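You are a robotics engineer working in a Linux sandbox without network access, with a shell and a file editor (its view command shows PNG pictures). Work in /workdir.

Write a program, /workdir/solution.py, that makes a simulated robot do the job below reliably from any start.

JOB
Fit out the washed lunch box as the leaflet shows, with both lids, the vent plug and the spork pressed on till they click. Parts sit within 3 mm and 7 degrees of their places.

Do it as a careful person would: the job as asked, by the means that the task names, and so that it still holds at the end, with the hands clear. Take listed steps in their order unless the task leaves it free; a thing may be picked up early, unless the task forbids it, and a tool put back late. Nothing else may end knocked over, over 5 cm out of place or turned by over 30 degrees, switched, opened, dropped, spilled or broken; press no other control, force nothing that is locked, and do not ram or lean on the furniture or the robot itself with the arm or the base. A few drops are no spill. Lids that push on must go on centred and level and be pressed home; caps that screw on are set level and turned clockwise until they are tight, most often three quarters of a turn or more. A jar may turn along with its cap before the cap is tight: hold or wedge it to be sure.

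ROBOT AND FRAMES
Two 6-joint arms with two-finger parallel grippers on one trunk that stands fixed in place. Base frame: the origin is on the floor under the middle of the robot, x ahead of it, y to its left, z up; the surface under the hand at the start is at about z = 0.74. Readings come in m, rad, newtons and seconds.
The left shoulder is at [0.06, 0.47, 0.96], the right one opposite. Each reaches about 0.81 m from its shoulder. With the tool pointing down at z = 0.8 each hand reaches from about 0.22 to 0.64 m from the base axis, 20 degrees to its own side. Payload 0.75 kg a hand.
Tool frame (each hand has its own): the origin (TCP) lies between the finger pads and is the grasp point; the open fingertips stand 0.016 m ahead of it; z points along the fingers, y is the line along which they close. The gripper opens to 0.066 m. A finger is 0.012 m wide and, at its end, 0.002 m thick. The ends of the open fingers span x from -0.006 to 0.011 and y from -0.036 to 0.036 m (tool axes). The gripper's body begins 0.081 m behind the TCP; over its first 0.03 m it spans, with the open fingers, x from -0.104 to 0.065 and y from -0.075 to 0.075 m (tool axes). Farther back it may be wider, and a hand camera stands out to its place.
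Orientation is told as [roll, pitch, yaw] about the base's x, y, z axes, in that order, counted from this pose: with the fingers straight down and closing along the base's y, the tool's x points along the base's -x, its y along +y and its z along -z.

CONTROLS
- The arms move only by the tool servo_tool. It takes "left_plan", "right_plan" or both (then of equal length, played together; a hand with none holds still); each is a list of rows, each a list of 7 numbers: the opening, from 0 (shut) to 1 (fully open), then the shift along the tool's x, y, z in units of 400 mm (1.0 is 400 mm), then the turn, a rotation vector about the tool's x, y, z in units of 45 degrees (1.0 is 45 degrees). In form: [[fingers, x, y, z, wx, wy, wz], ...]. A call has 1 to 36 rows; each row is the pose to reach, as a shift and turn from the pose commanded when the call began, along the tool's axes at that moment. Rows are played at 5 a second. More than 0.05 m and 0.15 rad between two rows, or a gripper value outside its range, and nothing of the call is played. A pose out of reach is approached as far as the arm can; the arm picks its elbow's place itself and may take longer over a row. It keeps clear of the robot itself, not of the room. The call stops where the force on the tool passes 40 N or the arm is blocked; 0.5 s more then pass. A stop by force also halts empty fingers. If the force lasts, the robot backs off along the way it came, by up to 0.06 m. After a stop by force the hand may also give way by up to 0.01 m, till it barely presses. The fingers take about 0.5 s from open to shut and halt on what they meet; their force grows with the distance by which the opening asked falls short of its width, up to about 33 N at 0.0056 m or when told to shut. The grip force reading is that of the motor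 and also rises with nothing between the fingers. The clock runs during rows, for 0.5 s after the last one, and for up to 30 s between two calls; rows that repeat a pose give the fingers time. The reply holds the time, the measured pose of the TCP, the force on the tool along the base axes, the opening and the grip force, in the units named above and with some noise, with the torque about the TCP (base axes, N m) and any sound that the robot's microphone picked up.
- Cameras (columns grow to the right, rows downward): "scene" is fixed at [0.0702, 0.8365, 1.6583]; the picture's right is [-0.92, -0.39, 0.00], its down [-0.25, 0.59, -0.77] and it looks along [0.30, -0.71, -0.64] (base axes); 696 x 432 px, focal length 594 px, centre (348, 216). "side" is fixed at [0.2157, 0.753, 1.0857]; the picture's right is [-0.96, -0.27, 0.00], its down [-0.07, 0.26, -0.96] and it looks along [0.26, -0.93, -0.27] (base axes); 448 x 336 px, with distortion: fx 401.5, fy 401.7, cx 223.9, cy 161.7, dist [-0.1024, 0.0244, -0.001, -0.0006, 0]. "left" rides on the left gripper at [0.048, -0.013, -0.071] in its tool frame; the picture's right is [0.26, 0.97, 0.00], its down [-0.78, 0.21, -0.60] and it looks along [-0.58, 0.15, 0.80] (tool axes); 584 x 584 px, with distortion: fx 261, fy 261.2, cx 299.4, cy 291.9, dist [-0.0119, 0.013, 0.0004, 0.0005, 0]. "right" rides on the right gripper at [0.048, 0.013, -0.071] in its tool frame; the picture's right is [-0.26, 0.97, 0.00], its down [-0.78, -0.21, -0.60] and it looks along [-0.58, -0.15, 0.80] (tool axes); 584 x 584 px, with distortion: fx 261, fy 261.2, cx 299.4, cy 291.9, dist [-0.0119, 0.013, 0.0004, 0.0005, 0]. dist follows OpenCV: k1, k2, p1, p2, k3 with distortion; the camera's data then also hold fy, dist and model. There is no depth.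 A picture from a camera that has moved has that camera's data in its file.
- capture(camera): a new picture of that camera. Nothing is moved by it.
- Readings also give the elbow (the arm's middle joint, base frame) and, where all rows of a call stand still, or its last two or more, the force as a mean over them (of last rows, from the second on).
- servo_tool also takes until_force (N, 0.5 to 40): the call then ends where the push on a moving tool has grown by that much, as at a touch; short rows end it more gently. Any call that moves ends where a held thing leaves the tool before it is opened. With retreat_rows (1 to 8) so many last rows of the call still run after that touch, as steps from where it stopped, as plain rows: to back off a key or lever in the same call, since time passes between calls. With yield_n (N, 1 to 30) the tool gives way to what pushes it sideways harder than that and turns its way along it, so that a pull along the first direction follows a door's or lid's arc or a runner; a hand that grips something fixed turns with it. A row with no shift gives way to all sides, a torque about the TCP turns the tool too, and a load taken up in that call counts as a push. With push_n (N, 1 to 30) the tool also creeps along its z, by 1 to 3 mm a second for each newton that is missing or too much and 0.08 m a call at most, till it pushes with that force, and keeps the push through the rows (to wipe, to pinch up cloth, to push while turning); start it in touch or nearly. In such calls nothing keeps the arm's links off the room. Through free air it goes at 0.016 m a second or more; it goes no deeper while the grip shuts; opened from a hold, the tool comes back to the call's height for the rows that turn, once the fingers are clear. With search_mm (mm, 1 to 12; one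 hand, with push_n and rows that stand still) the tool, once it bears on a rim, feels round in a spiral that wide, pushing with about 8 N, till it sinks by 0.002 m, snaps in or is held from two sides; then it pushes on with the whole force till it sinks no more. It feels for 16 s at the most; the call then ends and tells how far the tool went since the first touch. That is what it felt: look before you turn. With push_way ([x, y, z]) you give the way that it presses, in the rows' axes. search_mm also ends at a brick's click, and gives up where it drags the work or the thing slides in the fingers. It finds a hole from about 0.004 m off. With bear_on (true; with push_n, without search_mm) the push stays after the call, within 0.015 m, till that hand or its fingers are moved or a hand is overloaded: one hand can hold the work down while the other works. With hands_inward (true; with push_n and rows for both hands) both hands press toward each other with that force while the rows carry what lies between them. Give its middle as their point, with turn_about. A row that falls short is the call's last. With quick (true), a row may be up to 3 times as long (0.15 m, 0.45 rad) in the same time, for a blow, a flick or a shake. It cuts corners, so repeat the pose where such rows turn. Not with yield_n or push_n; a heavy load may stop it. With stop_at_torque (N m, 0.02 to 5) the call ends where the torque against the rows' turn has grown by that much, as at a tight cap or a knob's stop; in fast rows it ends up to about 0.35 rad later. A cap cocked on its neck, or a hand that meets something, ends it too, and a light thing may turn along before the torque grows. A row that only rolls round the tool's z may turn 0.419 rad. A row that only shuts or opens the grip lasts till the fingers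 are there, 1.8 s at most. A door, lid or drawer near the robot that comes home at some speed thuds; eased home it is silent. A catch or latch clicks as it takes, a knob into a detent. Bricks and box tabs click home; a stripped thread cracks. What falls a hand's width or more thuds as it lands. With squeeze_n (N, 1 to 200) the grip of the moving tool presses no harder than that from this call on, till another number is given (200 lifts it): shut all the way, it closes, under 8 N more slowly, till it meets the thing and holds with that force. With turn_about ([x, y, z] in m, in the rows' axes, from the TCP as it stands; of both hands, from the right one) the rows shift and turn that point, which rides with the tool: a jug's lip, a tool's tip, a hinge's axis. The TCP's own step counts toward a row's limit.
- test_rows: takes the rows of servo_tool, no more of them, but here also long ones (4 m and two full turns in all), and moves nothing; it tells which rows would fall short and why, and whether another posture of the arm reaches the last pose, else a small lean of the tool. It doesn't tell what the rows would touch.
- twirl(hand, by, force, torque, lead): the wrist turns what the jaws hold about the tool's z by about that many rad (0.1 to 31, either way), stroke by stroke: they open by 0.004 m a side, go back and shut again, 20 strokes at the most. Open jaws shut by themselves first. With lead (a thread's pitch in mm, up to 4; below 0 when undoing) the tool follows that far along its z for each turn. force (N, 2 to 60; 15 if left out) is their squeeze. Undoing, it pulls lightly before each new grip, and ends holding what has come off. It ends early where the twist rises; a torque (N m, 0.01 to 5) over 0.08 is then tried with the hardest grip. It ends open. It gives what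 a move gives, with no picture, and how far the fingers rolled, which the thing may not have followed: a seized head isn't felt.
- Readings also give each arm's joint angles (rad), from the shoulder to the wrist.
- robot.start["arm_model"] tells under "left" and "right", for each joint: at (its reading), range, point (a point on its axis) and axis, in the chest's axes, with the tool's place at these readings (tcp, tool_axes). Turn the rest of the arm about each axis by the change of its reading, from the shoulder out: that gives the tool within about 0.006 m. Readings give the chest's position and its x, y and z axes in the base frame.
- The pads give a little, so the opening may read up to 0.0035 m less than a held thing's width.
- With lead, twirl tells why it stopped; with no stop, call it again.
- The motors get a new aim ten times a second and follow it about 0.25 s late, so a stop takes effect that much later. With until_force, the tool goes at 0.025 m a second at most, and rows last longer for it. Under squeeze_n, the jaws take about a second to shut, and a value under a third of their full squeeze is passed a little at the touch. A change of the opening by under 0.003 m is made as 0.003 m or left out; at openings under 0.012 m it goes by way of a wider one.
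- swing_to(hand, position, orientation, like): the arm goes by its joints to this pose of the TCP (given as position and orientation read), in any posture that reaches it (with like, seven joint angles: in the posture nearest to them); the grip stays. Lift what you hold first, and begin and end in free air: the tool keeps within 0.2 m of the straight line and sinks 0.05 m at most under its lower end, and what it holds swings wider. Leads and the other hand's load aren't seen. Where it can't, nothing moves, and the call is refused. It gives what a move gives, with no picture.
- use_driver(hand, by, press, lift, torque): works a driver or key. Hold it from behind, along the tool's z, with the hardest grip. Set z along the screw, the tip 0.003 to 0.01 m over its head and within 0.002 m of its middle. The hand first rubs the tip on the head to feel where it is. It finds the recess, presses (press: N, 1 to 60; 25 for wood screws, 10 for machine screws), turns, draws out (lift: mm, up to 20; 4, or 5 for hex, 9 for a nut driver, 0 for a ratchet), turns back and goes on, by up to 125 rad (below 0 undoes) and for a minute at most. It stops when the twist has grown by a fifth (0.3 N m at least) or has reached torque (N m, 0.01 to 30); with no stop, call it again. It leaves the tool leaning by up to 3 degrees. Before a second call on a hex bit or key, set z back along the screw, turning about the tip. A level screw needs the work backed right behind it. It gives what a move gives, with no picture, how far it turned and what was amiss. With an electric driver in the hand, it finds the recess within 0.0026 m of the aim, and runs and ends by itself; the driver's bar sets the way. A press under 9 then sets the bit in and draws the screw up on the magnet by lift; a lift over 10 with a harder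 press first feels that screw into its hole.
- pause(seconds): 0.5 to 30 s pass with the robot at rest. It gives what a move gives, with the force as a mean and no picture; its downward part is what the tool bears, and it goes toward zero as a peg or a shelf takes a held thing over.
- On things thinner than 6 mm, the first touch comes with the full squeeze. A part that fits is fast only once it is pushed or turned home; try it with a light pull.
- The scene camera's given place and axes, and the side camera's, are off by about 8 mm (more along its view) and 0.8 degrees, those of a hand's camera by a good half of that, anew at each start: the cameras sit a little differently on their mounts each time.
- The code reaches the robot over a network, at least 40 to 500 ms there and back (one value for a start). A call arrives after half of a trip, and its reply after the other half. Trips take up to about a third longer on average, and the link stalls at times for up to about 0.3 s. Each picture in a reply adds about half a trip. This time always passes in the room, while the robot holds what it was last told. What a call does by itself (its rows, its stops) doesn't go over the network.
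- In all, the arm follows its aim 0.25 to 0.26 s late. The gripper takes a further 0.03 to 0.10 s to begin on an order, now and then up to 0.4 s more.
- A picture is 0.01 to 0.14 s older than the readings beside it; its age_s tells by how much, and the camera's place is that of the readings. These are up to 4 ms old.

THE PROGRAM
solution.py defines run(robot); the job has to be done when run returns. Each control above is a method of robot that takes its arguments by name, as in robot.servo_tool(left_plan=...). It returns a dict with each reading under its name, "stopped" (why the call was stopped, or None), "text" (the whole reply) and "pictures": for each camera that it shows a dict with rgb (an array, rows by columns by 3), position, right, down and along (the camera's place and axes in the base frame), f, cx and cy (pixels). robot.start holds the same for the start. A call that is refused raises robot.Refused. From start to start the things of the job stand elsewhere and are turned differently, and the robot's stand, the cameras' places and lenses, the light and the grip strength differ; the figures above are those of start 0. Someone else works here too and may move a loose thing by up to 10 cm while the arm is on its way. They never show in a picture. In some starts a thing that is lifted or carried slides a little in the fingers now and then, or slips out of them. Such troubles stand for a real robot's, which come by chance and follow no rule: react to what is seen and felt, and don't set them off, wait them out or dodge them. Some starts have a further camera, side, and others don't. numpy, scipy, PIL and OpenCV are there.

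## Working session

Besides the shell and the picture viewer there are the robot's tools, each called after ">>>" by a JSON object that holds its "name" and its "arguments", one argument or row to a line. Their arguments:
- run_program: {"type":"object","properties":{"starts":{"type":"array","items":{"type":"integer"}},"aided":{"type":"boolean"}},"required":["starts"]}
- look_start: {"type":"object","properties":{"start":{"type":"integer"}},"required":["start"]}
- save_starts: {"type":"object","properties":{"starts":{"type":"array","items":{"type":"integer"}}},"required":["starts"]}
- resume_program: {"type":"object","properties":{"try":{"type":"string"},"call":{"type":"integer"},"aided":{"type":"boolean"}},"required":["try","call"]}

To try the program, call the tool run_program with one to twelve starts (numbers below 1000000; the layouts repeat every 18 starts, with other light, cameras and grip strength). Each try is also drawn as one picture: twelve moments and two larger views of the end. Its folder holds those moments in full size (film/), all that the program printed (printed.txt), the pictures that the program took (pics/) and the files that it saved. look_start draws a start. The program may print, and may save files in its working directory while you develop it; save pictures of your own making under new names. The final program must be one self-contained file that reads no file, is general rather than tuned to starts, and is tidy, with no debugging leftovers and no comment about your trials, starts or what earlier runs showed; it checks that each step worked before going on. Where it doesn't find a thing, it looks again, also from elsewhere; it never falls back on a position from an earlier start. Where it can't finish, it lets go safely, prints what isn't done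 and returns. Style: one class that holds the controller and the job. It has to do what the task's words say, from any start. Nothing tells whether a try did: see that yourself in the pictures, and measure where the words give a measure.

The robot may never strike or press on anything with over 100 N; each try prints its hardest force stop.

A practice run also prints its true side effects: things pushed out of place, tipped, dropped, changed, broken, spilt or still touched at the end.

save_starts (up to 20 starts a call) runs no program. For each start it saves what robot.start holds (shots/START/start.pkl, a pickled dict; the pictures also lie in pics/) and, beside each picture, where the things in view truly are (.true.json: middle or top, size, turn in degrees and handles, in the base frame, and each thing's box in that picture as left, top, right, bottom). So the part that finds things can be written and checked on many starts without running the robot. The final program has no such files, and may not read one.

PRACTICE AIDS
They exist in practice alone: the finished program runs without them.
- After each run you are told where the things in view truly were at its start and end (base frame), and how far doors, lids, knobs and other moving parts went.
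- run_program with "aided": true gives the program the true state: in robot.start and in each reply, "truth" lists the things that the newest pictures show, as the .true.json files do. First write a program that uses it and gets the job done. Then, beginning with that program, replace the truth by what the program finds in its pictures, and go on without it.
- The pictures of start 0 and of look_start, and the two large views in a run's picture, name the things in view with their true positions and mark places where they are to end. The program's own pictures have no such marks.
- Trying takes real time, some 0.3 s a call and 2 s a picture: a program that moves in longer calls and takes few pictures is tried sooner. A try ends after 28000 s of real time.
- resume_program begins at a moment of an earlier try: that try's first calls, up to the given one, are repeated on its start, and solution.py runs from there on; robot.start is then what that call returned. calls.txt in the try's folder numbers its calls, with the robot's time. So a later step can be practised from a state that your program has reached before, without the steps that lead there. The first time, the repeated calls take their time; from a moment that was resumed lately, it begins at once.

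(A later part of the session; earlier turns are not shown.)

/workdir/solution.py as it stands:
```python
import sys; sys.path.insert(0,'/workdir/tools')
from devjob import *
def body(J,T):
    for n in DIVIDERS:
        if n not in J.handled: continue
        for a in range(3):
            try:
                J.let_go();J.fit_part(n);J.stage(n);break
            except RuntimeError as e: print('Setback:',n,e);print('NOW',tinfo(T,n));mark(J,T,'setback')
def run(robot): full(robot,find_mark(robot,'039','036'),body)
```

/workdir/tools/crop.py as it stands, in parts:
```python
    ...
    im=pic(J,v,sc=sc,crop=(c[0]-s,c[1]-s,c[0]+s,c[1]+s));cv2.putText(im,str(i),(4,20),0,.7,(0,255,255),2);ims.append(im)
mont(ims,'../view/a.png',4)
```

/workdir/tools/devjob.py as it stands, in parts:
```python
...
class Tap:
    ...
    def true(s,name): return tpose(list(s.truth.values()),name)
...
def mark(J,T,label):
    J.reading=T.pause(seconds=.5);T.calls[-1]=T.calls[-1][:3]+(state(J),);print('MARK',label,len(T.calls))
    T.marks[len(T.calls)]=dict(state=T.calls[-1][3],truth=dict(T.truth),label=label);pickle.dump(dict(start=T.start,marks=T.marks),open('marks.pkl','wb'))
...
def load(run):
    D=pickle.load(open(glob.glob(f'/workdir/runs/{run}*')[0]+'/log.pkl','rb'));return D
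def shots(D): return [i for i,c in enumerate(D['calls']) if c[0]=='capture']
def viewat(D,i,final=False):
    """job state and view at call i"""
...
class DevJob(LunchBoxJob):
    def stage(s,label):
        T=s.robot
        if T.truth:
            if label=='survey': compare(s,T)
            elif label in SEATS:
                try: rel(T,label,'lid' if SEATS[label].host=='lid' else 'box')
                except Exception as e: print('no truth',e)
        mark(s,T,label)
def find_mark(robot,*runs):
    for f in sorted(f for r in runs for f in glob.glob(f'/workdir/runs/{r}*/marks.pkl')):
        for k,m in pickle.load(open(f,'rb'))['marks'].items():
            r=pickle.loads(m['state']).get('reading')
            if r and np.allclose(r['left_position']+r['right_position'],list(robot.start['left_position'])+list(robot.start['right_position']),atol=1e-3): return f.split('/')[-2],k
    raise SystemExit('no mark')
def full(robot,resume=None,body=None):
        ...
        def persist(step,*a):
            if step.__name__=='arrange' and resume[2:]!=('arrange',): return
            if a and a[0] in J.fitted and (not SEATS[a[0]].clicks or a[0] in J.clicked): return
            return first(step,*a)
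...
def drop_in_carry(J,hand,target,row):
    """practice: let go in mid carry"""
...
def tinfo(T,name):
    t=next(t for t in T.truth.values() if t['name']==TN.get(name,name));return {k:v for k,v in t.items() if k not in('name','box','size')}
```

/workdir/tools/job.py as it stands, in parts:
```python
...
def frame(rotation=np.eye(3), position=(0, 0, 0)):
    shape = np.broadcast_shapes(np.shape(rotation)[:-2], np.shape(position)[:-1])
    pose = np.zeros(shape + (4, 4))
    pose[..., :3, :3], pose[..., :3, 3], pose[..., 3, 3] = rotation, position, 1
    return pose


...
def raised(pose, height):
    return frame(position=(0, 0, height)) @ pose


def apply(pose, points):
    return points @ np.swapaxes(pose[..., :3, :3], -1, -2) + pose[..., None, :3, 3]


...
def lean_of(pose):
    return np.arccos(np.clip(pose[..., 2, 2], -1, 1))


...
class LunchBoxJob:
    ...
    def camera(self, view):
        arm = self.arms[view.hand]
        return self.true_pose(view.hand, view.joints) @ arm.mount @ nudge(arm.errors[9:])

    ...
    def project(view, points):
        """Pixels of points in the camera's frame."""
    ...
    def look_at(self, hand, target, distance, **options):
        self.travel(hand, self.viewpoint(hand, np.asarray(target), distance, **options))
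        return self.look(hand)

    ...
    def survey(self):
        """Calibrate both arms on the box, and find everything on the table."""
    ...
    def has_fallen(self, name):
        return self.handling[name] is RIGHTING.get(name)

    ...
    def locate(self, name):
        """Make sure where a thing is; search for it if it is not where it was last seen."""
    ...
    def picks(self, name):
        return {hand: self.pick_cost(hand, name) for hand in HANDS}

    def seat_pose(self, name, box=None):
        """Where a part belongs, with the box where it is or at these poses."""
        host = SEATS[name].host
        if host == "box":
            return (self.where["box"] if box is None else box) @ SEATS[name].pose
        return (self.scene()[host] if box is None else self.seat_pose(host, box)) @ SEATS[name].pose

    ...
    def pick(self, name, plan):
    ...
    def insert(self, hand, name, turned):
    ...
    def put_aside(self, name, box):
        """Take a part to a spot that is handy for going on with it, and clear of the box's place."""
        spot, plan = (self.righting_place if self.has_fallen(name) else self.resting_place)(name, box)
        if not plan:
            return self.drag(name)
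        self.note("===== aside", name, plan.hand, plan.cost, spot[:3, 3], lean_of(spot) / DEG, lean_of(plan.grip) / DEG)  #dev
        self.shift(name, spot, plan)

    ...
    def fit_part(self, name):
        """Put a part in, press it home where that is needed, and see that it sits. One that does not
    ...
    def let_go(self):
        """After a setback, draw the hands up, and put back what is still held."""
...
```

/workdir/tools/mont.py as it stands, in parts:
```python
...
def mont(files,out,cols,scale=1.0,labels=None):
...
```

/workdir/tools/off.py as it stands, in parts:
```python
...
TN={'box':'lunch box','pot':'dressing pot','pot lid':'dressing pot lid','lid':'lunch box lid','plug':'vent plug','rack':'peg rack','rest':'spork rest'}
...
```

```bash
cd /workdir; grep -E "MARK|Setback|=====|study|STOPPED|closed|dragged|on top|NOW|TRUE|sunk|measure" runs/052_start6/full.txt | cut -c1-190
```

```text
[171] study long divider [502.7  65.  744.6] [(381, 90, 90, 1, [0.92, 0.92, 0.72]), (378, 90, 90, 1, [0.91, 0.92, 0.72]), (362, 89, 90, 0, [0.91, 0.92, 0.63]), (340, 89, 90, 7, [0.94, 0.92, 
[171] ===== long divider left 6.72 -0.0
[184] closed 34.7 [-0.2 -0.   2.1] -0.03 33.4
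[198] closed 8.0 [-0.5  0.  -0.8] -0.46 33.0
[226] sunk 8.18 [ 0.5  1.1  8.1  0.  -0.1 -0. ]
[231] measure long divider 99 0.66 99 0.66 [-0.2 -0.8  2.4  0.1  0.1 -0.2] [0.4 0.2 0.6 0.2 0.5 0.2]
TRUE long divider [12.  0.  7.] 90 tilt 0 [0.747, 0.795]
MARK long divider 232
[243] study short divider [326.9   8.7 744.4] [(157, 86, 86, 2, [0.51, 0.93, 0.71]), (157, 86, 86, 1, [0.5, 0.91, 0.72]), (155, 86, 86, 1, [0.51, 0.92, 0.7]), (148, 87, 90, 3, [0.5, 0.91, 0.
[243] ===== drag short divider left 30.06 [320.8  12.7 760.1] [376.5  35.1 760.1] 165.0
[251]   on top [-0.5  2.  -9.2  0.8  0.2  0.1] [-1.5, 2.5, 7.1]
[252]   dragged [ 0.9  5.  -4.1  0.3  0.1  0.7] [-1.9, 2.3, 3.9]
[253]   dragged [ 5.6  8.  -3.8  0.8  0.3  0.9] [-1.6, -2.6, 7.5]
[254]   dragged [ 1.9  4.3 -4.2  0.6  0.2  0.6] [-3.2, 2.3, 3.8]
[255]   dragged [ 3.5  3.9 -4.3  0.3  0.3  0.6] [-3.8, 2.6, 3.6]
[266] study short divider [356.9  34.  761. ] [(59, 147, 147, 0, [0.24, 0.5, 0.4]), (52, 143, 143, 5, [0.37, 0.54, 0.34]), (48, 60, 60, 6, [0.22, 0.53, 0.38]), (32, 73, 73, 11, [0.08, 0.36, 
[272] study short divider [372.7  34.9 746.5] [(65, 82, 82, 10, [0.22, 0.67, 0.2]), (18, 121, 121, 10, [0.15, 0.19, 0.41]), (18, 132, 132, 13, [0.06, 0.12, 0.43]), (16, 50, 50, 24, [0.15, 0.
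[284] study short divider [363.2  31.1 759. ] [(18, 162, 162, 7, [0.08, 0.37, 0.0]), (14, 159, 159, 15, [0.03, 0.39, 0.0]), (11, 130, 130, 2, [0.27, 0.14, 0.0]), (9, 75, 75, 16, [0.28, 0.1, 
[296] study short divider [363.7  33.  752.2] [(16, 23, 23, 17, [0.12, 0.5, 0.05]), (7, 104, 104, 1, [0.07, 0.31, 0.13]), (5, 120, 120, 3, [0.18, 0.19, 0.0]), (5, 66, 66, 10, [0.23, 0.12, 0.
[311] study short divider [358.4  40.  762. ] [(115, 91, 90, 4, [0.88, 0.63, 0.0]), (13, 67, 67, 1, [0.18, 0.31, 0.0]), (3, 117, 117, 2, [0.15, 0.11, 0.0]), (2, 159, 159, 11, [0.14, 0.11, 0.
[311] ===== drag short divider left 41.38 [365.6  29.6 763.3] [305.8  34.8 763.3] 180.0
[321]   on top [-1.4  0.7 -6.7  0.1  0.3 -0. ] [-1.3, 1.9, 13.0]
[322]   dragged [-4.3  1.7 -3.7  0.5  0.3 -0.3] [3.4, -5.1, 1.3]
[323]   dragged [-3.5  1.6 -3.4  0.4  0.3 -0.2] [3.1, -4.7, -0.5]
[324]   dragged [-3.1  2.  -3.4  0.4  0.3 -0.5] [3.8, -4.4, -0.3]
[325]   dragged [-3.9  1.8 -3.4  0.6  0.3 -0.2] [2.6, -3.2, -1.2]
[336] study short divider [308.2  22.6 761.8] [(21, 116, 116, 0, [0.05, 0.42, 0.16]), (18, 116, 116, 2, [0.08, 0.38, 0.18]), (15, 150, 150, 8, [0.19, 0.48, 0.06]), (12, 76, 76, 17, [0.09, 0.
[342] study short divider [309.1  19.8 767.1] [(29, 28, 28, 6, [0.05, 0.37, 0.18]), (22, 155, 155, 5, [0.06, 0.46, 0.0]), (21, 156, 156, 4, [0.04, 0.46, 0.04]), (16, 123, 123, 12, [0.03, 0.3
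[350] study short divider [308.8  20.9 765.8] [(19, 166, 166, 1, [0.29, 0.41, 0.0]), (14, 63, 63, 15, [0.11, 0.42, 0.06]), (10, 26, 26, 15, [0.12, 0.32, 0.02]), (10, 129, 129, 10, [0.09, 0.2
[358] study short divider [309.1  25.8 764.6] [(22, 12, 12, 1, [0.12, 0.51, 0.03]), (22, 110, 110, 5, [0.1, 0.46, 0.25]), (15, 130, 130, 13, [0.15, 0.14, 0.3]), (12, 159, 159, 6, [0.18, 0.33
[364] study short divider [313.8  23.5 764.7] [(29, 129, 129, 1, [0.06, 0.5, 0.1]), (19, 18, 18, 4, [0.06, 0.4, 0.17]), (10, 56, 56, 12, [0.26, 0.11, 0.0]), (7, 164, 164, 9, [0.09, 0.26, 0.0
[372] study short divider [312.5  25.6 764.4] [(21, 13, 13, 0, [0.17, 0.49, 0.0]), (13, 127, 127, 3, [0.03, 0.41, 0.25]), (8, 43, 43, 1, [0.1, 0.26, 0.29]), (5, 114, 114, 1, [0.13, 0.25, 0.0
[393] study short divider [321.   22.1 745.1] [(91, 90, 90, 7, [0.68, 0.75, 0.14]), (59, 91, 90, 6, [0.41, 0.65, 0.12]), (16, 113, 113, 6, [0.36, 0.3, 0.04]), (11, 47, 47, 7, [0.31, 0.18, 0.
[393] ===== short divider left 2.82 0.0
Setback: short divider the fingers do not get down beside the short divider
NOW {'centre': [0.304, 0.018, 0.745], 'yaw': -60.0, 'tilt': 90, 'foot_top_z': [0.744, 0.747]}
MARK setback 403
[414] study short divider [307.6  22.3 760. ] [(31, 152, 152, 4, [0.15, 0.62, 0.14]), (8, 152, 152, 9, [0.24, 0.09, 0.14]), (8, 77, 77, 12, [0.11, 0.23, 0.2]), (7, 105, 105, 26, [0.3, 0.07, 
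[420] study short divider [309.   19.4 766.1] [(31, 33, 33, 10, [0.25, 0.42, 0.24]), (21, 137, 137, 8, [0.06, 0.42, 0.02]), (20, 127, 127, 11, [0.03, 0.01, 0.57]), (18, 158, 158, 6, [0.08, 0
[430] study short divider [308.   22.4 772.4] [(21, 58, 58, 14, [0.45, 0.08, 0.07]), (21, 9, 9, 3, [0.08, 0.42, 0.0]), (16, 52, 52, 4, [0.08, 0.42, 0.0]), (14, 171, 171, 9, [0.05, 0.42, 0.03
[438] study short divider [312.9  25.2 763.4] [(7, 104, 104, 0, [0.19, 0.24, 0.08]), (7, 16, 16, 5, [0.11, 0.34, 0.0]), (7, 158, 158, 4, [0.13, 0.3, 0.0]), (7, 128, 128, 1, [0.19, 0.19, 0.0]
[450] study short divider [310.1  23.8 761.8] [(16, 49, 49, 0, [0.35, 0.16, 0.19]), (15, 8, 8, 3, [0.01, 0.44, 0.07]), (14, 62, 62, 0, [0.33, 0.19, 0.18]), (9, 113, 113, 4, [0.19, 0.32, 0.24
[465] study short divider [320.2  21.6 745.3] [(95, 90, 90, 6, [0.71, 0.74, 0.11]), (57, 91, 90, 6, [0.35, 0.65, 0.14]), (56, 91, 90, 6, [0.35, 0.65, 0.14]), (18, 113, 113, 11, [0.42, 0.23, 
[465] ===== drag short divider left 14.19 [319.2  13.3 764.5] [370.8  43.8 764.5] 180.0
[475]   on top [-0.8  0.9 -5.   0.3  0.1 -0.5] [-1.0, 3.0, 8.9]
[476]   dragged [ 6.1  8.  -4.   0.8  0.2  0.9] [-1.5, -0.6, 6.5]
[477]   dragged [ 4.6  6.6 -4.1  0.7  0.3  0.4] [-1.9, -0.3, 7.3]
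[478]   dragged [ 4.2  6.3 -4.3  0.6  0.3  0.5] [-4.4, 1.3, 7.0]
[479]   dragged [ 2.4  5.9 -4.6  0.6  0.2  0.9] [-3.1, 2.2, 4.6]
[516] study short divider [602.8 241.3 634. ] [(4, 120, 120, 127, [0.0, 0.14, 0.23]), (4, 141, 141, 140, [0.0, 0.12, 0.21]), (3, 16, 16, 128, [0.0, 0.19, 0.2]), (3, 86, 86, 110, [0.0, 0.25, 
[532] study short divider [536.1 297.5 758.7] [(8, 59, 59, 7, [0.04, 0.26, 0.0]), (4, 27, 27, 2, [0.15, 0.09, 0.0]), (3, 61, 61, 2, [0.09, 0.13, 0.0]), (0, 150, 150, 9, [0.06, 0.02, 0.0])]
[544] study short divider [555.  311.2 705.5] [(5, 133, 133, 64, [0.02, 0.15, 0.17]), (4, 42, 42, 52, [0.05, 0.11, 0.15]), (4, 137, 137, 69, [0.18, 0.13, 0.1]), (2, 117, 117, 57, [0.07, 0.14
Setback: short divider the short divider is not to be found
NOW {'centre': [0.54, 0.317, 0.745], 'yaw': 57.0, 'tilt': 90, 'foot_top_z': [0.744, 0.747]}
MARK setback 578
[591] study short divider [533.  297.8 760.3] [(7, 55, 55, 2, [0.19, 0.16, 0.0]), (4, 63, 63, 11, [0.22, 0.09, 0.0]), (1, 153, 153, 5, [0.05, 0.11, 0.0]), (1, 7, 7, 3, [0.09, 0.1, 0.0])]
[603] study short divider [550.6 312.  706.3] [(18, 76, 76, 25, [0.22, 0.31, 0.22]), (6, 107, 107, 49, [0.16, 0.13, 0.23]), (6, 53, 53, 59, [0.09, 0.14, 0.21]), (5, 121, 121, 57, [0.13, 0.16
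Setback: short divider the short divider is not to be found
NOW {'centre': [0.536, 0.318, 0.745], 'yaw': 56.0, 'tilt': 90, 'foot_top_z': [0.744, 0.747]}
MARK setback 653
```

View /workdir/runs/052_start6/film.png

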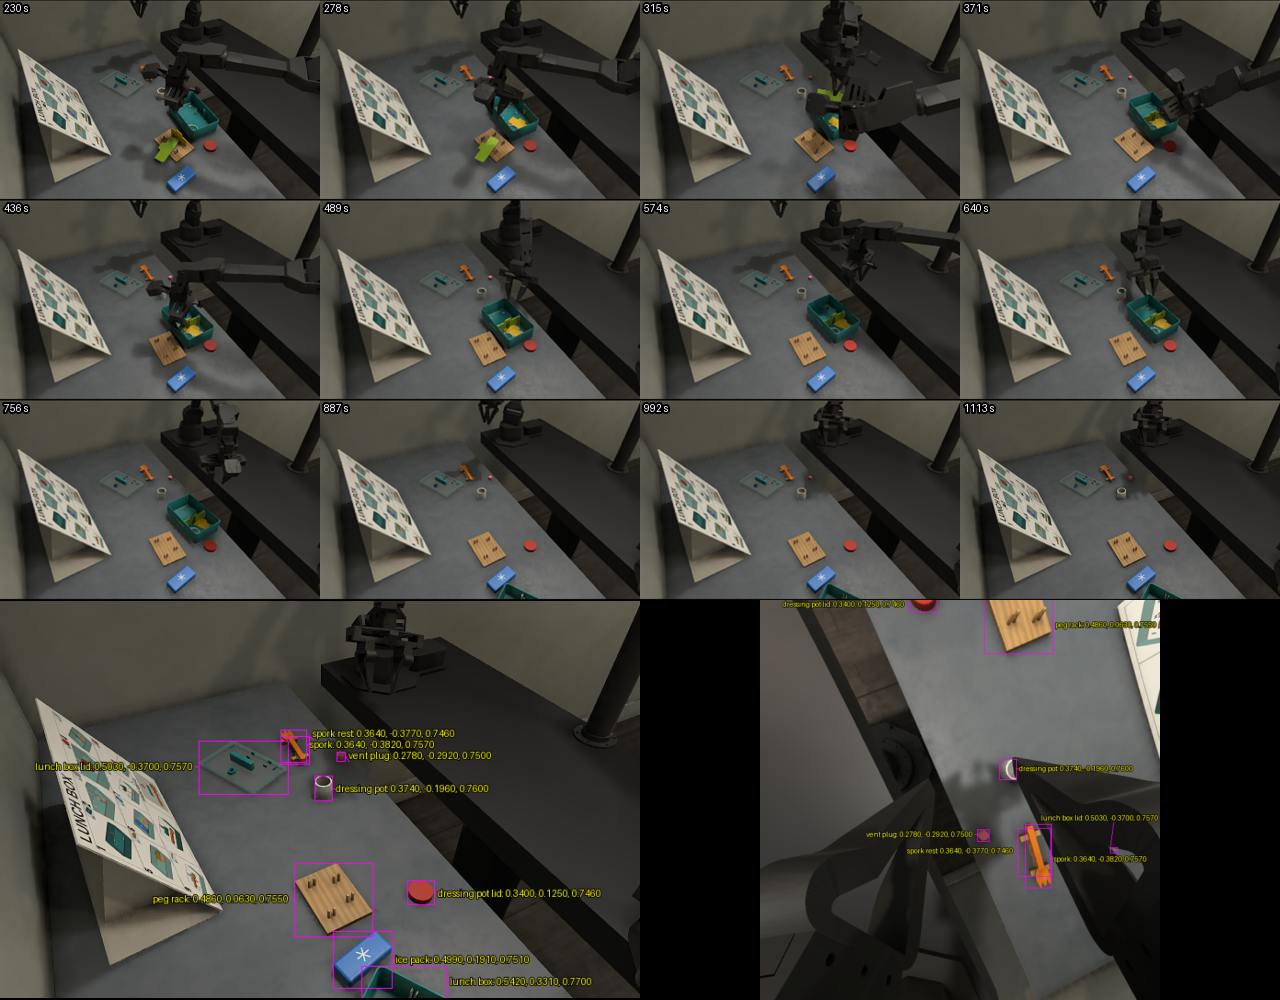

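```bash
cd /workdir; grep -h "^FELL" runs/*/full.txt | grep -v divider | sed -E "s/\{'centre'://; s/'foot_top_z'.*//" | sort | uniq | awk '{print}' | cut -c1-90 | sed -E "s/FELL ([a-z ]+) \[.*'tilt': ([0-9]+).*/\1 \2/" | sort | uniq -c; grep -l "^FELL" runs/*/full.txt | tr '\n' ' '; ls runs/*/solution.py | head -0; cat runs/036_start9/solution.py
```

```text
runs/036_start11/full.txt runs/036_start13/full.txt runs/036_start15/full.txt runs/036_start4/full.txt runs/036_start6/full.txt runs/036_start9/full.txt import sys; sys.path.insert(0,'/workdir/tools')
from devjob import *
def body(J,T):
    J.survey();J.persist(J.arrange);mark(J,T,'arrange')
    rng=np.random.default_rng(int(abs(T.start['left_position'][0])*1e6))
    for n in DIVIDERS[::rng.choice([1,1,-1])]:
        try:
            J.locate(n);plan=J.plan_fitting(n);J.pick(n,plan)
            drop_in_carry(J,plan.hand,raised(J.seat_pose(n)@plan.turn,.064),int(rng.integers(2,9)))
        except RuntimeError as e: print('Setback',e)
        J.let_go();J.look_at('left',J.where[n][:3,3],.25)
        for m in DIVIDERS:
            if T.true(m) is not None: print('FELL',m,tinfo(T,m),(inv(J.where['rack'])@T.true(m))[:3,3]/MM)
        mark(J,T,'dropped '+n)
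def run(robot): full(robot,None,body)
```

```bash
cd /workdir; cat > tools/stub_drop.py <<'E'
import sys; sys.path.insert(0,'/workdir/tools')
from devjob import *
def body(J,T):
    J.survey();J.persist(J.arrange);mark(J,T,'arrange')
    rng=np.random.default_rng(int(abs(T.start['left_position'][0])*1e6))
    for n in ('pot','pot lid','spork','ice pack','plug'):
        for rep in range(3 if n in('pot','pot lid','spork') else 1):
            try:
                J.locate(n)
                plan=J.plan(n,raised(J.where[n],0),LIFT,J.picks(n))
                if not plan: print('no plan',n);break
                J.pick(n,plan);src=J.arms[plan.hand].source
                tgt=raised(J.seat_pose(n,J.where['box']),.06) if rep==0 else raised(frame(position=np.r_[rng.uniform(-.06,.0),np.sign(src[1,3])*rng.uniform(-.05,.15),0])@src,.06)
                drop_in_carry(J,plan.hand,tgt@plan.turn,int(rng.integers(4,7)))
            except RuntimeError as e: print('Setback',e)
            J.let_go();J.look_at(plan.hand,J.where[n][:3,3],.3)
            print('FELL',n,tinfo(T,n),(inv(T.true('box'))@T.true(n))[:2,3]/MM)
            if tinfo(T,n)['tilt']>20: break
        mark(J,T,'dropped '+n)
def run(robot): full(robot,None,body)
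E
cp tools/stub_drop.py solution.py
```

```text
(no output)
```

>>> {"name": "run_program", "arguments": {
  "starts": [0,2,4,6,12,14],
  "aided": true
}}

```text
start 0: the program ran to its end; ended at 512 s after 272 calls; force stops 0; side effects: none; picture: runs/055_start0/film.png
truly, at the start (base frame, m): lunch box middle [0.516, -0.016, 0.77], turned 173.0 degrees; dressing pot middle [0.368, 0.209, 0.76], turned 2.0 degrees; long divider middle [0.586, 0.152, 0.774], turned -70.0 degrees; short divider middle [0.547, 0.138, 0.774], turned -70.0 degrees; ice pack middle [0.449, 0.242, 0.751], turned -24.0 degrees; dressing pot lid middle [0.331, 0.022, 0.746], turned 104.0 degrees; lunch box lid middle [0.523, -0.385, 0.757], turned 26.0 degrees; vent plug middle [0.507, -0.121, 0.75], turned -131.0 degrees; spork middle [0.313, -0.211, 0.757], turned -102.0 degrees; spork rest middle [0.314, -0.206, 0.746], turned -102.0 degrees; peg rack middle [0.568, 0.145, 0.755], turned -70.0 degrees
truly, at the end (base frame, m): lunch box middle [0.329, 0.022, 0.77], turned 90.0 degrees; dressing pot middle [0.456, 0.127, 0.759], turned 57.0 degrees; long divider middle [0.586, 0.152, 0.774], turned -70.0 degrees; short divider middle [0.547, 0.138, 0.774], turned -70.0 degrees; ice pack middle [0.441, 0.24, 0.751], turned -22.0 degrees; dressing pot lid middle [0.335, 0.319, 0.746], turned 128.0 degrees; lunch box lid middle [0.523, -0.385, 0.757], turned 26.0 degrees; vent plug middle [0.463, -0.141, 0.75], turned 59.0 degrees; spork middle [0.278, -0.185, 0.75], turned -100.0 degrees; spork rest middle [0.314, -0.205, 0.746], turned -102.0 degrees; peg rack middle [0.568, 0.145, 0.755], turned -70.0 degrees; leaflet middle [0.789, -0.174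, 0.873], turned -97.0 degrees
Setback dropped on purpose
Setback dropped on purpose
Setback dropped on purpose
Setback dropped on purpose
Setback dropped on purpose

start 2: the program ran to its end; ended at 546 s after 402 calls; force stops 0; side effects: none; picture: runs/055_start2/film.png
truly, at the start (base frame, m): lunch box middle [0.607, -0.106, 0.77], turned -121.0 degrees; dressing pot middle [0.376, -0.021, 0.76], turned -137.0 degrees; long divider middle [0.631, 0.086, 0.774], turned -87.0 degrees; short divider middle [0.59, 0.084, 0.774], turned -87.0 degrees; ice pack middle [0.574, 0.25, 0.751], turned -72.0 degrees; dressing pot lid middle [0.398, -0.104, 0.746], turned -46.0 degrees; lunch box lid middle [0.582, -0.369, 0.757], turned -178.0 degrees; vent plug middle [0.406, 0.086, 0.75], turned 156.0 degrees; spork middle [0.427, -0.27, 0.757], turned -71.0 degrees; spork rest middle [0.425, -0.265, 0.746], turned -71.0 degrees
truly, at the end (base frame, m): lunch box middle [0.416, -0.036, 0.77], turned 180.0 degrees; dressing pot middle [0.501, 0.089, 0.759], turned 6.0 degrees; long divider middle [0.593, 0.087, 0.774], turned -72.0 degrees; short divider middle [0.551, 0.082, 0.774], turned -72.0 degrees; ice pack middle [0.572, 0.249, 0.751], turned -76.0 degrees; dressing pot lid middle [0.362, -0.398, 0.746], turned -58.0 degrees; lunch box lid middle [0.582, -0.369, 0.757], turned -178.0 degrees; vent plug middle [0.423, 0.06, 0.75], turned -135.0 degrees; spork middle [0.407, -0.335, 0.745], turned -86.0 degrees; peg rack middle [0.574, 0.082, 0.755], turned -72.0 degrees; spork rest middle [0.433, -0.264, 0.746], turned -69.0 degrees
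Setback: the pot does not lie as expected
Setback dropped on purpose
Setback dropped on purpose
Setback dropped on purpose
Setback dropped on purpose
Setback dropped on purpose
Setback dropped on purpose
Setback the fingers do not get down beside the spork
Setback dropped on purpose
Setback dropped on purpose

start 4: the program ran to its end; ended at 474 s after 326 calls; force stops 0; side effects: none; picture: runs/055_start4/film.png
truly, at the start (base frame, m): lunch box middle [0.463, -0.058, 0.77], turned -36.0 degrees; dressing pot middle [0.452, 0.288, 0.76], turned -3.0 degrees; long divider middle [0.556, 0.185, 0.774], turned -83.0 degrees; short divider middle [0.516, 0.18, 0.774], turned -83.0 degrees; ice pack middle [0.316, 0.262, 0.751], turned 156.0 degrees; dressing pot lid middle [0.359, 0.153, 0.746], turned 75.0 degrees; lunch box lid middle [0.644, -0.345, 0.757], turned 79.0 degrees; vent plug middle [0.293, -0.068, 0.75], turned -57.0 degrees; spork middle [0.43, -0.305, 0.757], turned -65.0 degrees; spork rest middle [0.428, -0.3, 0.746], turned -65.0 degrees; peg rack middle [0.537, 0.183, 0.755], turned -83.0 degrees
truly, at the end (base frame, m): lunch box middle [0.356, 0.041, 0.77], turned 0.0 degrees; dressing pot middle [0.399, 0.224, 0.76], turned -24.0 degrees; long divider middle [0.556, 0.185, 0.774], turned -83.0 degrees; short divider middle [0.516, 0.18, 0.774], turned -83.0 degrees; ice pack middle [0.318, 0.263, 0.751], turned 154.0 degrees; dressing pot lid middle [0.341, 0.18, 0.746], turned 83.0 degrees; lunch box lid middle [0.644, -0.345, 0.757], turned 79.0 degrees; vent plug middle [0.346, -0.051, 0.75], turned -98.0 degrees; spork middle [0.467, -0.252, 0.745], turned -80.0 degrees; juice jug middle [0.37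, 0.556, 0.774], turned -90.0 degrees; dust cover middle [0.545, 0.575, 0.778], turned -90.0 degrees; peg rack middle [0.537, 0.183, 0.755], turned -83.0 degrees; spork rest middle [0.427, -0.301, 0.746], turned -66.0 degrees; juicer motor base middle [0.48, 0.775, 0.779], turned -90.0 degrees
Setback dropped on purpose
Setback dropped on purpose
Setback dropped on purpose
Setback dropped on purpose
Setback dropped on purpose
Setback dropped on purpose
Setback dropped on purpose
Setback dropped on purpose
Setback dropped on purpose
Setback dropped on purpose

start 6: the program ran to its end; ended at 418 s after 304 calls; force stops 0; side effects: none; picture: runs/055_start6/film.png
truly, at the start (base frame, m): lunch box middle [0.543, -0.138, 0.77], turned -93.0 degrees; dressing pot middle [0.378, -0.136, 0.76], turned -16.0 degrees; long divider middle [0.471, 0.063, 0.774], turned -77.0 degrees; short divider middle [0.431, 0.054, 0.774], turned -77.0 degrees; ice pack middle [0.499, 0.191, 0.751], turned -76.0 degrees; dressing pot lid middle [0.34, 0.125, 0.746], turned 79.0 degrees; lunch box lid middle [0.503, -0.37, 0.757], turned -64.0 degrees; vent plug middle [0.278, -0.292, 0.75], turned -103.0 degrees; spork middle [0.364, -0.382, 0.757], turned -94.0 degrees; peg rack middle [0.452, 0.058, 0.755], turned -77.0 degrees; spork rest middle [0.364, -0.377, 0.746], turned -94.0 degrees
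truly, at the end (base frame, m): lunch box middle [0.33, -0.018, 0.77], turned 90.0 degrees; dressing pot middle [0.358, -0.25, 0.759], turned -17.0 degrees; long divider middle [0.471, 0.063, 0.774], turned -77.0 degrees; short divider middle [0.431, 0.054, 0.774], turned -77.0 degrees; ice pack middle [0.499, 0.197, 0.751], turned -77.0 degrees; dressing pot lid middle [0.372, 0.103, 0.746], turned 6.0 degrees; lunch box lid middle [0.503, -0.37, 0.757], turned -64.0 degrees; vent plug middle [0.278, -0.292, 0.75], turned -103.0 degrees; spork middle [0.383, -0.395, 0.753], turned -41.0 degrees; peg rack middle [0.452, 0.058, 0.755], turned -77.0 degrees; dust cover middle [0.545, 0.475, 0.778], turned -90.0 degrees; spork rest middle [0.365, -0.376, 0.746], turned -94.0 degrees
Setback dropped on purpose
Setback dropped on purpose
Setback dropped on purpose
Setback dropped on purpose
Setback dropped on purpose
Setback dropped on purpose
Setback dropped on purpose
Setback the ice pack lies askew in the fingers
Traceback (most recent call last):

start 12: the program ran to its end; ended at 453 s after 311 calls; force stops 0; side effects: none; picture: runs/055_start12/film.png
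truly, at the start (base frame, m): lunch box middle [0.422, -0.107, 0.77], turned 175.0 degrees; dressing pot middle [0.558, 0.024, 0.76], turned 113.0 degrees; long divider middle [0.456, 0.06, 0.774], turned -90.0 degrees; short divider middle [0.415, 0.059, 0.774], turned -90.0 degrees; ice pack middle [0.475, 0.194, 0.751], turned -23.0 degrees; dressing pot lid middle [0.336, 0.211, 0.746], turned -113.0 degrees; lunch box lid middle [0.627, -0.385, 0.757], turned 146.0 degrees; vent plug middle [0.308, -0.269, 0.75], turned -108.0 degrees; spork middle [0.414, -0.262, 0.757], turned -67.0 degrees; peg rack middle [0.437, 0.06, 0.755], turned -90.0 degrees; spork rest middle [0.412, -0.257, 0.746], turned -67.0 degrees; leaflet middle [0.785, -0.013, 0.873], turned -99.0 degrees
truly, at the end (base frame, m): lunch box middle [0.318, 0.036, 0.77], turned -91.0 degrees; dressing pot middle [0.576, 0.002, 0.759], turned 82.0 degrees; long divider middle [0.456, 0.059, 0.774], turned -90.0 degrees; short divider middle [0.415, 0.059, 0.774], turned -90.0 degrees; ice pack middle [0.457, 0.175, 0.751], turned -25.0 degrees; dressing pot lid middle [0.385, 0.176, 0.746], turned -112.0 degrees; lunch box lid middle [0.627, -0.385, 0.757], turned 146.0 degrees; vent plug middle [0.325, -0.264, 0.749], turned 140.0 degrees; spork middle [0.354, -0.328, 0.745], turned -38.0 degrees; spork rest middle [0.411, -0.257, 0.746], turned -67.0 degrees; juice jug middle [0.37, 0.556, 0.774], turned -90.0 degrees; dust cover middle [0.545, 0.575, 0.778], turned -90.0 degrees; peg rack middle [0.437, 0.058, 0.755], turned -90.0 degrees
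Setback dropped on purpose
Setback dropped on purpose
Setback dropped on purpose
Setback dropped on purpose
Setback dropped on purpose
Setback dropped on purpose
Setback dropped on purpose
Setback dropped on purpose
Setback dropped on purpose

start 14: the program ran to its end; ended at 527 s after 327 calls; force stops 0; side effects: none; picture: runs/055_start14/film.png
truly, at the start (base frame, m): lunch box middle [0.462, -0.1, 0.77], turned -16.0 degrees; dressing pot middle [0.478, 0.089, 0.76], turned 50.0 degrees; long divider middle [0.605, 0.164, 0.774], turned -79.0 degrees; short divider middle [0.565, 0.156, 0.774], turned -79.0 degrees; ice pack middle [0.401, 0.184, 0.751], turned -96.0 degrees; dressing pot lid middle [0.439, 0.275, 0.746], turned -173.0 degrees; lunch box lid middle [0.544, -0.324, 0.757], turned 38.0 degrees; vent plug middle [0.343, -0.406, 0.75], turned -113.0 degrees; spork middle [0.378, -0.29, 0.757], turned -107.0 degrees; spork rest middle [0.379, -0.285, 0.746], turned -107.0 degrees; peg rack middle [0.587, 0.16, 0.755], turned -79.0 degrees
truly, at the end (base frame, m): lunch box middle [0.326, 0.031, 0.77], turned 91.0 degrees; dressing pot middle [0.5, 0.0, 0.76], turned 49.0 degrees; long divider middle [0.605, 0.164, 0.774], turned -79.0 degrees; short divider middle [0.565, 0.156, 0.774], turned -79.0 degrees; ice pack middle [0.405, 0.179, 0.751], turned -113.0 degrees; dressing pot lid middle [0.518, 0.284, 0.746], turned -169.0 degrees; lunch box lid middle [0.544, -0.324, 0.757], turned 38.0 degrees; vent plug middle [0.397, -0.373, 0.75], turned -76.0 degrees; spork middle [0.422, -0.302, 0.745], turned -90.0 degrees; spork rest middle [0.376, -0.285, 0.746], turned -107.0 degrees
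Setback dropped on purpose
Setback dropped on purpose
Setback dropped on purpose
Setback dropped on purpose
Setback dropped on purpose
Setback the pot lid does not lie as expected
Setback dropped on purpose
Setback the spork does not lie as expected
Setback dropped on purpose
Setback dropped on purpose
Setback dropped on purpose
```

```bash
cd /workdir; for s in 0 2 4 6 12 14; do echo "## $s"; grep -E "^FELL|MARK dropped|^Setback [^d]" runs/055_start$s/full.txt | sed -E "s/\{'centre'://; s/'foot_top_z'://; s/'//g" | cut -c1-110; done; grep -B14 -A22 "askew" runs/055_start6/full.txt | cut -c1-150
```

```text
## 0
FELL pot  [0.456, 0.127, 0.759], yaw: 57.0, tilt: 90,  [0.736, 0.782]} [ 105. -127.]
MARK dropped pot 178
FELL pot lid  [0.335, 0.319, 0.746], yaw: 128.0, tilt: 180,  [0.74, 0.752]} [297.  -6.]
MARK dropped pot lid 200
FELL spork  [0.278, -0.185, 0.75], yaw: -100.0, tilt: 24,  [0.736, 0.763]} [-207.   51.]
MARK dropped spork 225
FELL ice pack  [0.441, 0.24, 0.751], yaw: -22.0, tilt: 0,  [0.74, 0.762]} [ 218. -112.]
MARK dropped ice pack 249
FELL plug  [0.463, -0.141, 0.75], yaw: 59.0, tilt: 180,  [0.74, 0.76]} [-163. -134.]
MARK dropped plug 272
## 2
FELL pot  [0.439, 0.085, 0.759], yaw: -169.0, tilt: 90,  [0.734, 0.784]} [ -23. -121.]
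MARK dropped pot 223
FELL pot lid  [0.348, -0.341, 0.746], yaw: -60.0, tilt: 0,  [0.74, 0.752]} [ 68. 305.]
FELL pot lid  [0.368, -0.371, 0.746], yaw: -63.0, tilt: 0,  [0.74, 0.752]} [ 48. 335.]
FELL pot lid  [0.362, -0.398, 0.746], yaw: -58.0, tilt: 0,  [0.74, 0.752]} [ 54. 362.]
MARK dropped pot lid 291
FELL spork  [0.429, -0.268, 0.757], yaw: -75.0, tilt: 0,  [0.752, 0.763]} [-13. 232.]
FELL spork  [0.407, -0.335, 0.745], yaw: -86.0, tilt: 0,  [0.74, 0.751]} [  9. 299.]
Setback the fingers do not get down beside the spork
FELL spork  [0.407, -0.335, 0.745], yaw: -86.0, tilt: 0,  [0.74, 0.751]} [  9. 299.]
MARK dropped spork 354
FELL ice pack  [0.572, 0.249, 0.751], yaw: -76.0, tilt: 0,  [0.74, 0.762]} [-156. -285.]
MARK dropped ice pack 377
FELL plug  [0.423, 0.06, 0.75], yaw: -135.0, tilt: 90,  [0.74, 0.76]} [ -7. -96.]
MARK dropped plug 402
## 4
FELL pot  [0.435, 0.214, 0.76], yaw: -12.0, tilt: 0,  [0.74, 0.78]} [ 79. 173.]
FELL pot  [0.403, 0.224, 0.76], yaw: -27.0, tilt: 0,  [0.74, 0.78]} [ 47. 183.]
FELL pot  [0.399, 0.224, 0.76], yaw: -24.0, tilt: 0,  [0.74, 0.78]} [ 43. 183.]
MARK dropped pot 156
FELL pot lid  [0.359, 0.153, 0.746], yaw: 75.0, tilt: 0,  [0.74, 0.752]} [  3. 112.]
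FELL pot lid  [0.36, 0.153, 0.746], yaw: 75.0, tilt: 0,  [0.74, 0.752]} [  4. 112.]
FELL pot lid  [0.341, 0.18, 0.746], yaw: 83.0, tilt: 0,  [0.74, 0.752]} [-15. 139.]
MARK dropped pot lid 226
FELL spork  [0.424, -0.271, 0.757], yaw: -62.0, tilt: 0,  [0.752, 0.763]} [  68. -312.]
FELL spork  [0.467, -0.252, 0.745], yaw: -80.0, tilt: 180,  [0.74, 0.751]} [ 111. -293.]
MARK dropped spork 278
FELL ice pack  [0.318, 0.263, 0.751], yaw: 154.0, tilt: 0,  [0.74, 0.762]} [-38. 222.]
MARK dropped ice pack 303
FELL plug  [0.346, -0.051, 0.75], yaw: -98.0, tilt: 180,  [0.74, 0.76]} [-10. -92.]
MARK dropped plug 326
## 6
FELL pot  [0.387, -0.154, 0.76], yaw: -7.0, tilt: 0,  [0.74, 0.78]} [-137.  -57.]
FELL pot  [0.358, -0.25, 0.759], yaw: -17.0, tilt: 90,  [0.734, 0.785]} [-233.  -28.]
MARK dropped pot 166
FELL pot lid  [0.342, 0.123, 0.746], yaw: 79.0, tilt: 0,  [0.74, 0.752]} [140. -12.]
FELL pot lid  [0.372, 0.103, 0.746], yaw: 6.0, tilt: 180,  [0.74, 0.752]} [121. -42.]
MARK dropped pot lid 210
FELL spork  [0.347, -0.383, 0.754], yaw: -73.0, tilt: 7,  [0.739, 0.769]} [-365.  -17.]
FELL spork  [0.367, -0.388, 0.754], yaw: -54.0, tilt: 9,  [0.739, 0.769]} [-370.  -37.]
FELL spork  [0.383, -0.395, 0.753], yaw: -41.0, tilt: 88,  [0.734, 0.773]} [-377.  -53.]
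MARK dropped spork 284
Setback the ice pack lies askew in the fingers
## 12
FELL pot  [0.576, 0.002, 0.759], yaw: 82.0, tilt: 90,  [0.735, 0.784]} [ 29.5 258.6]
MARK dropped pot 105
FELL pot lid  [0.364, 0.163, 0.746], yaw: -124.0, tilt: 0,  [0.74, 0.752]} [-127.8   43.8]
FELL pot lid  [0.364, 0.174, 0.746], yaw: -124.0, tilt: 0,  [0.74, 0.752]} [-138.8   43.6]
FELL pot lid  [0.401, 0.166, 0.746], yaw: -109.0, tilt: 0,  [0.74, 0.752]} [-131.4   80.7]
MARK dropped pot lid 175
FELL spork  [0.415, -0.22, 0.757], yaw: -47.0, tilt: 0,  [0.752, 0.763]} [254.3 101.5]
FELL spork  [0.387, -0.273, 0.754], yaw: -43.0, tilt: 7,  [0.739, 0.768]} [307.7  74.4]
FELL spork  [0.354, -0.328, 0.745], yaw: -38.0, tilt: 180,  [0.74, 0.751]} [363.3  42.3]
MARK dropped spork 241
FELL ice pack  [0.457, 0.175, 0.751], yaw: -25.0, tilt: 0,  [0.74, 0.762]} [-141.4  136.6]
MARK dropped ice pack 264
FELL plug  [0.325, -0.264, 0.749], yaw: 140.0, tilt: 57,  [0.735, 0.763]} [299.8  12.2]
MARK dropped plug 311
## 14
FELL pot  [0.457, 0.085, 0.76], yaw: 64.0, tilt: 0,  [0.74, 0.78]} [  51.7 -131.9]
FELL pot  [0.481, 0.014, 0.76], yaw: 53.0, tilt: 0,  [0.74, 0.78]} [ -19.7 -154.7]
FELL pot  [0.5, 0.0, 0.76], yaw: 49.0, tilt: 0,  [0.74, 0.78]} [ -34.  -173.4]
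MARK dropped pot 154
FELL pot lid  [0.44, 0.27, 0.746], yaw: -169.0, tilt: 0,  [0.74, 0.752]} [ 237.  -118.2]
FELL pot lid  [0.438, 0.272, 0.746], yaw: -176.0, tilt: 0,  [0.74, 0.752]} [ 239.  -116.2]
Setback the pot lid does not lie as expected
FELL pot lid  [0.518, 0.284, 0.746], yaw: -169.0, tilt: 0,  [0.74, 0.752]} [ 249.6 -196.4]
MARK dropped pot lid 212
FELL spork  [0.362, -0.306, 0.756], yaw: -85.0, tilt: 9,  [0.739, 0.773]} [-337.6  -30.1]
Setback the spork does not lie as expected
FELL spork  [0.362, -0.306, 0.756], yaw: -85.0, tilt: 9,  [0.739, 0.773]} [-337.6  -30.1]
FELL spork  [0.419, -0.302, 0.745], yaw: -96.0, tilt: 180,  [0.74, 0.751]} [-334.6  -87.2]
MARK dropped spork 279
FELL ice pack  [0.405, 0.179, 0.751], yaw: -113.0, tilt: 0,  [0.74, 0.762]} [146.6 -81.6]
MARK dropped ice pack 303
FELL plug  [0.397, -0.373, 0.75], yaw: -76.0, tilt: 90,  [0.74, 0.76]} [-405.2  -63.9]
MARK dropped plug 327
MARK dropped spork 284
[287] track ice pack 191 0.98 [-1.3  0.7  1.4  0.2 -0.   0.2] [0.1 0.1 0.4 0.3 0.3 0.1] -0.21 
[291] track ice pack 213 0.94 [-0.1  0.4 -0.   0.2 -0.  -0.1] [0.1 0.1 0.3 0.2 0.3 0.1] -0.17 
[292]     down [ 0.2  0.4 -5.4  0.1 -0.  -0.3] [0.8, -1.0, 1.1]
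[293]     down [ 0.3 -0.1 -2.3 -0.  -0.1 -0. ] [0.0, -0.6, 1.2]
[294]     down [ 0.9 -0.6  0.5 -0.1 -0.2 -0.1] [-0.5, -0.2, 1.4]
[294]   lowered 3 [ 0.9 -0.6  0.5 -0.1 -0.2 -0.1]
[295]     down [ 0.3 -0.1 -6.5 -0.  -0.2 -0.1] [0.4, -0.1, 1.3]
[296]     down [ 1.  -0.6 -2.3 -0.2 -0.4 -0. ] [-1.3, 0.3, 0.5]
[297]     down [-1.2  0.3 -0.4  0.2  0.3 -0. ] [1.0, -1.2, 0.5]
[299]   lowered 5 [-0.9  0.4 -0.2  0.1  0.3 -0. ]
[301] closed 40.9 [-1.2 -0.  -0.7] -0.5 33.1
[303]   other 54 0.29 [-2.9 -0.7 12.4 -0.4 -6.2  3.3]
[303] grip ice pack 0 0.0 [0. 0. 0. 0. 0. 0.] 0.0 
Setback the ice pack lies askew in the fingers
[304] STOPPED stopped in row 1 (left hand): the held thing left the tool; the commanded pose is now the measured one
Traceback (most recent call last):
  File "/workdir/tools/devjob.py", line 33, in devrun
    try: body(J,T)
         ~~~~^^^^^
  File "solution.py", line 16, in body
    J.let_go();J.look_at(plan.hand,J.where[n][:3,3],.3)
    ~~~~~~~~^^
  File "/workdir/tools/job.py", line 2040, in let_go
    self.rise(hand, 0.04)
    ~~~~~~~~~^^^^^^^^^^^^
  File "/workdir/tools/job.py", line 533, in rise
    return self.follow(hand, arm.aim + steer + play + path[int(abs(play).max() < 0.005):] - path[0])
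           ~~~~~~~~~~~^^^^^^^^^^^^^^^^^^^^^^^^^^^^^^^^^^^^^^^^^^^^^^^^^^^^^^^^^^^^^^^^^^^^^^^^^^^^^^
  File "/workdir/tools/job.py", line 500, in follow
    return self.play(hand, path[1:] + path[-1:], **options)
           ~~~~~~~~~^^^^^^^^^^^^^^^^^^^^^^^^^^^^^^^^^^^^^^^
  File "/workdir/tools/job.py", line 470, in play
    raise RuntimeError(f"the {arm.held} slipped out of the fingers")
RuntimeError: the ice pack slipped out of the fingers
```

```bash
cd /workdir/tools; cat crop.py; cat > c2.py <<'E'
"""c2.py size scale RUN:thing:call ... crops round the true place, last capture up to call"""
from devjob import *
size,sc=int(sys.argv[1]),float(sys.argv[2]);ims=[];Ds={}
for a in sys.argv[3:]:
    r,n,c=a.split(':');n=n.replace('_',' ');D=Ds.setdefault(r,None) or load(r);Ds[r]=D
    i=max(k for k in shots(D) if k<int(c));J,v,tr=viewat(D,i)
    t=[t for t in tr if t['name']==TN.get(n,n)][0];x,y=J.project(v,apply(inv(J.camera(v)),np.array([t['centre']])))[0].astype(int)
    im=np.pad(np.clip(v.image,0,255).astype(np.uint8),((size,size),(size,size),(0,0)))[y+size//2:y+size//2+size,x+size//2:x+size//2+size]
    im=cv2.resize(im,None,fx=sc,fy=sc,interpolation=cv2.INTER_CUBIC);cv2.putText(im,f"{r[-2:]} {i+1} t{t['tilt']}",(4,14),0,.45,(0,255,255),1);ims.append(im)
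mont(ims,'../view/a.png',4)
E
python c2.py 120 2.2 055_start0:pot:178 055_start2:pot:223 055_start6:pot:166 055_start12:pot:105 055_start0:pot_lid:200 055_start6:pot_lid:210 055_start4:pot_lid:226 055_start4:pot:156 055_start4:spork:278 055_start12:spork:241 055_start2:spork:354 055_start0:spork:225
```

```text
"""crop.py RUN thing size scale calls...: zoomed raw pictures round a thing"""
from devjob import *
D=load(sys.argv[1]);n=sys.argv[2].replace('_',' ');s=int(sys.argv[3]);sc=float(sys.argv[4]);ims=[]
for a in sys.argv[5:]:
    i=min(k+1 for k in shots(D) if k+1>=int(a));J,v,tr=viewat(D,i-1);P=J.scene()[n]
    c=np.clip(J.project(v,apply(inv(J.camera(v))@P,SHAPES[n].pieces[0].points.mean(0)[None]))[0],s,584-s).astype(int)
    im=pic(J,v,sc=sc,crop=(c[0]-s,c[1]-s,c[0]+s,c[1]+s));cv2.putText(im,str(i),(4,20),0,.7,(0,255,255),2);ims.append(im)
mont(ims,'../view/a.png',4)
```

View /workdir/view/a.png

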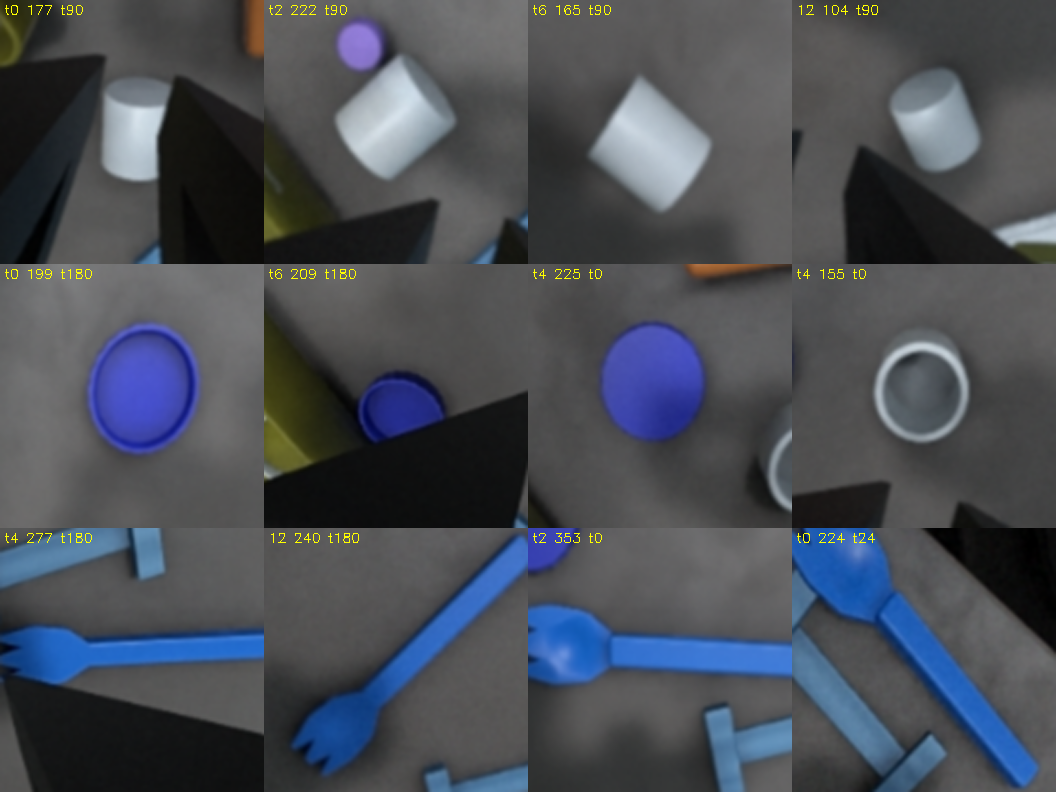

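```bash
cd /workdir; grep -B12 "do not get down beside the spork" runs/055_start2/full.txt | cut -c1-150; cat > tools/stub_fix.py <<'E'
import sys; sys.path.insert(0,'/workdir/tools')
from devjob import *
def body(J,T):
    n=T.marks[max(T.marks)]['label'].split('dropped ')[-1]
    if hasattr(J,'shaken'): J.shaken.add(n)
    if SEATS[n].host=='lid': J.beacon=lambda:'lid' if any(a.held for a in J.arms.values()) or n in J.fitted else 'box'
    for a in range(3):
        try:
            J.let_go()
            if n in('plug','pot lid'):
                J.locate(n);print('NOW',tinfo(T,n),lean_of(J.where[n])/DEG)
                for _ in range(4):
                    if not J.has_fallen(n): break
                    J.put_aside(n,J.where['box']);print('NOW',tinfo(T,n),lean_of(J.where[n])/DEG)
            else:
                J.locate(n);print('NOW',tinfo(T,n),lean_of(J.where[n])/DEG);J.fit_part(n);J.stage(n)
            break
        except RuntimeError as e: print('Setback:',n,e);print('NOW',tinfo(T,n));J.mishaps+=[a.goal for a in J.arms.values()];mark(J,T,'dropped '+n)
def run(robot): full(robot,find_mark(robot,'055','06','07'),body)
E
cp tools/stub_fix.py solution.py
```

```text
Setback dropped on purpose
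FELL spork {'centre': [0.407, -0.335, 0.745], 'yaw': -86.0, 'tilt': 0, 'foot_top_z': [0.74, 0.751]} [  9. 299.]
[339] track spork 143 0.91 [ 0.  -0.   0.2  0.1  0.  -0. ] [0.2 0.1 0.4 0.3 0.3 0.1] 0.28 
[339] flip 2184.38
[343] track spork 219 0.94 [-0.9 -0.8  0.5  0.1 -0.2  0. ] [0.2 0.1 0.3 0.3 0.2 0.1] 0.16 
[343] flip 6728.48
[344]     down [ 1.3  0.9 -4.9  0.1 -0.4  0.1] [-1.1, -0.6, 0.9]
[345]     down [-1.7 -0.6 -2.6 -0.2  0.3 -0.1] [-0.1, -0.6, 0.3]
[346]     down [-1.1 -0.5 -1.2 -0.2  0.3 -0.1] [0.0, -0.1, 1.7]
[346]   lowered 3 [-1.1 -0.5 -1.2 -0.2  0.3 -0.1]
[347]     down [-2.1 -0.9 -8.2 -0.2  0.5  0.1] [-2.6, -0.9, 9.8]
[348]     down [-2.4 -1.1 -8.  -0.5  0.3  0.2] [-2.5, -1.5, 11.6]
Setback the fingers do not get down beside the spork
```

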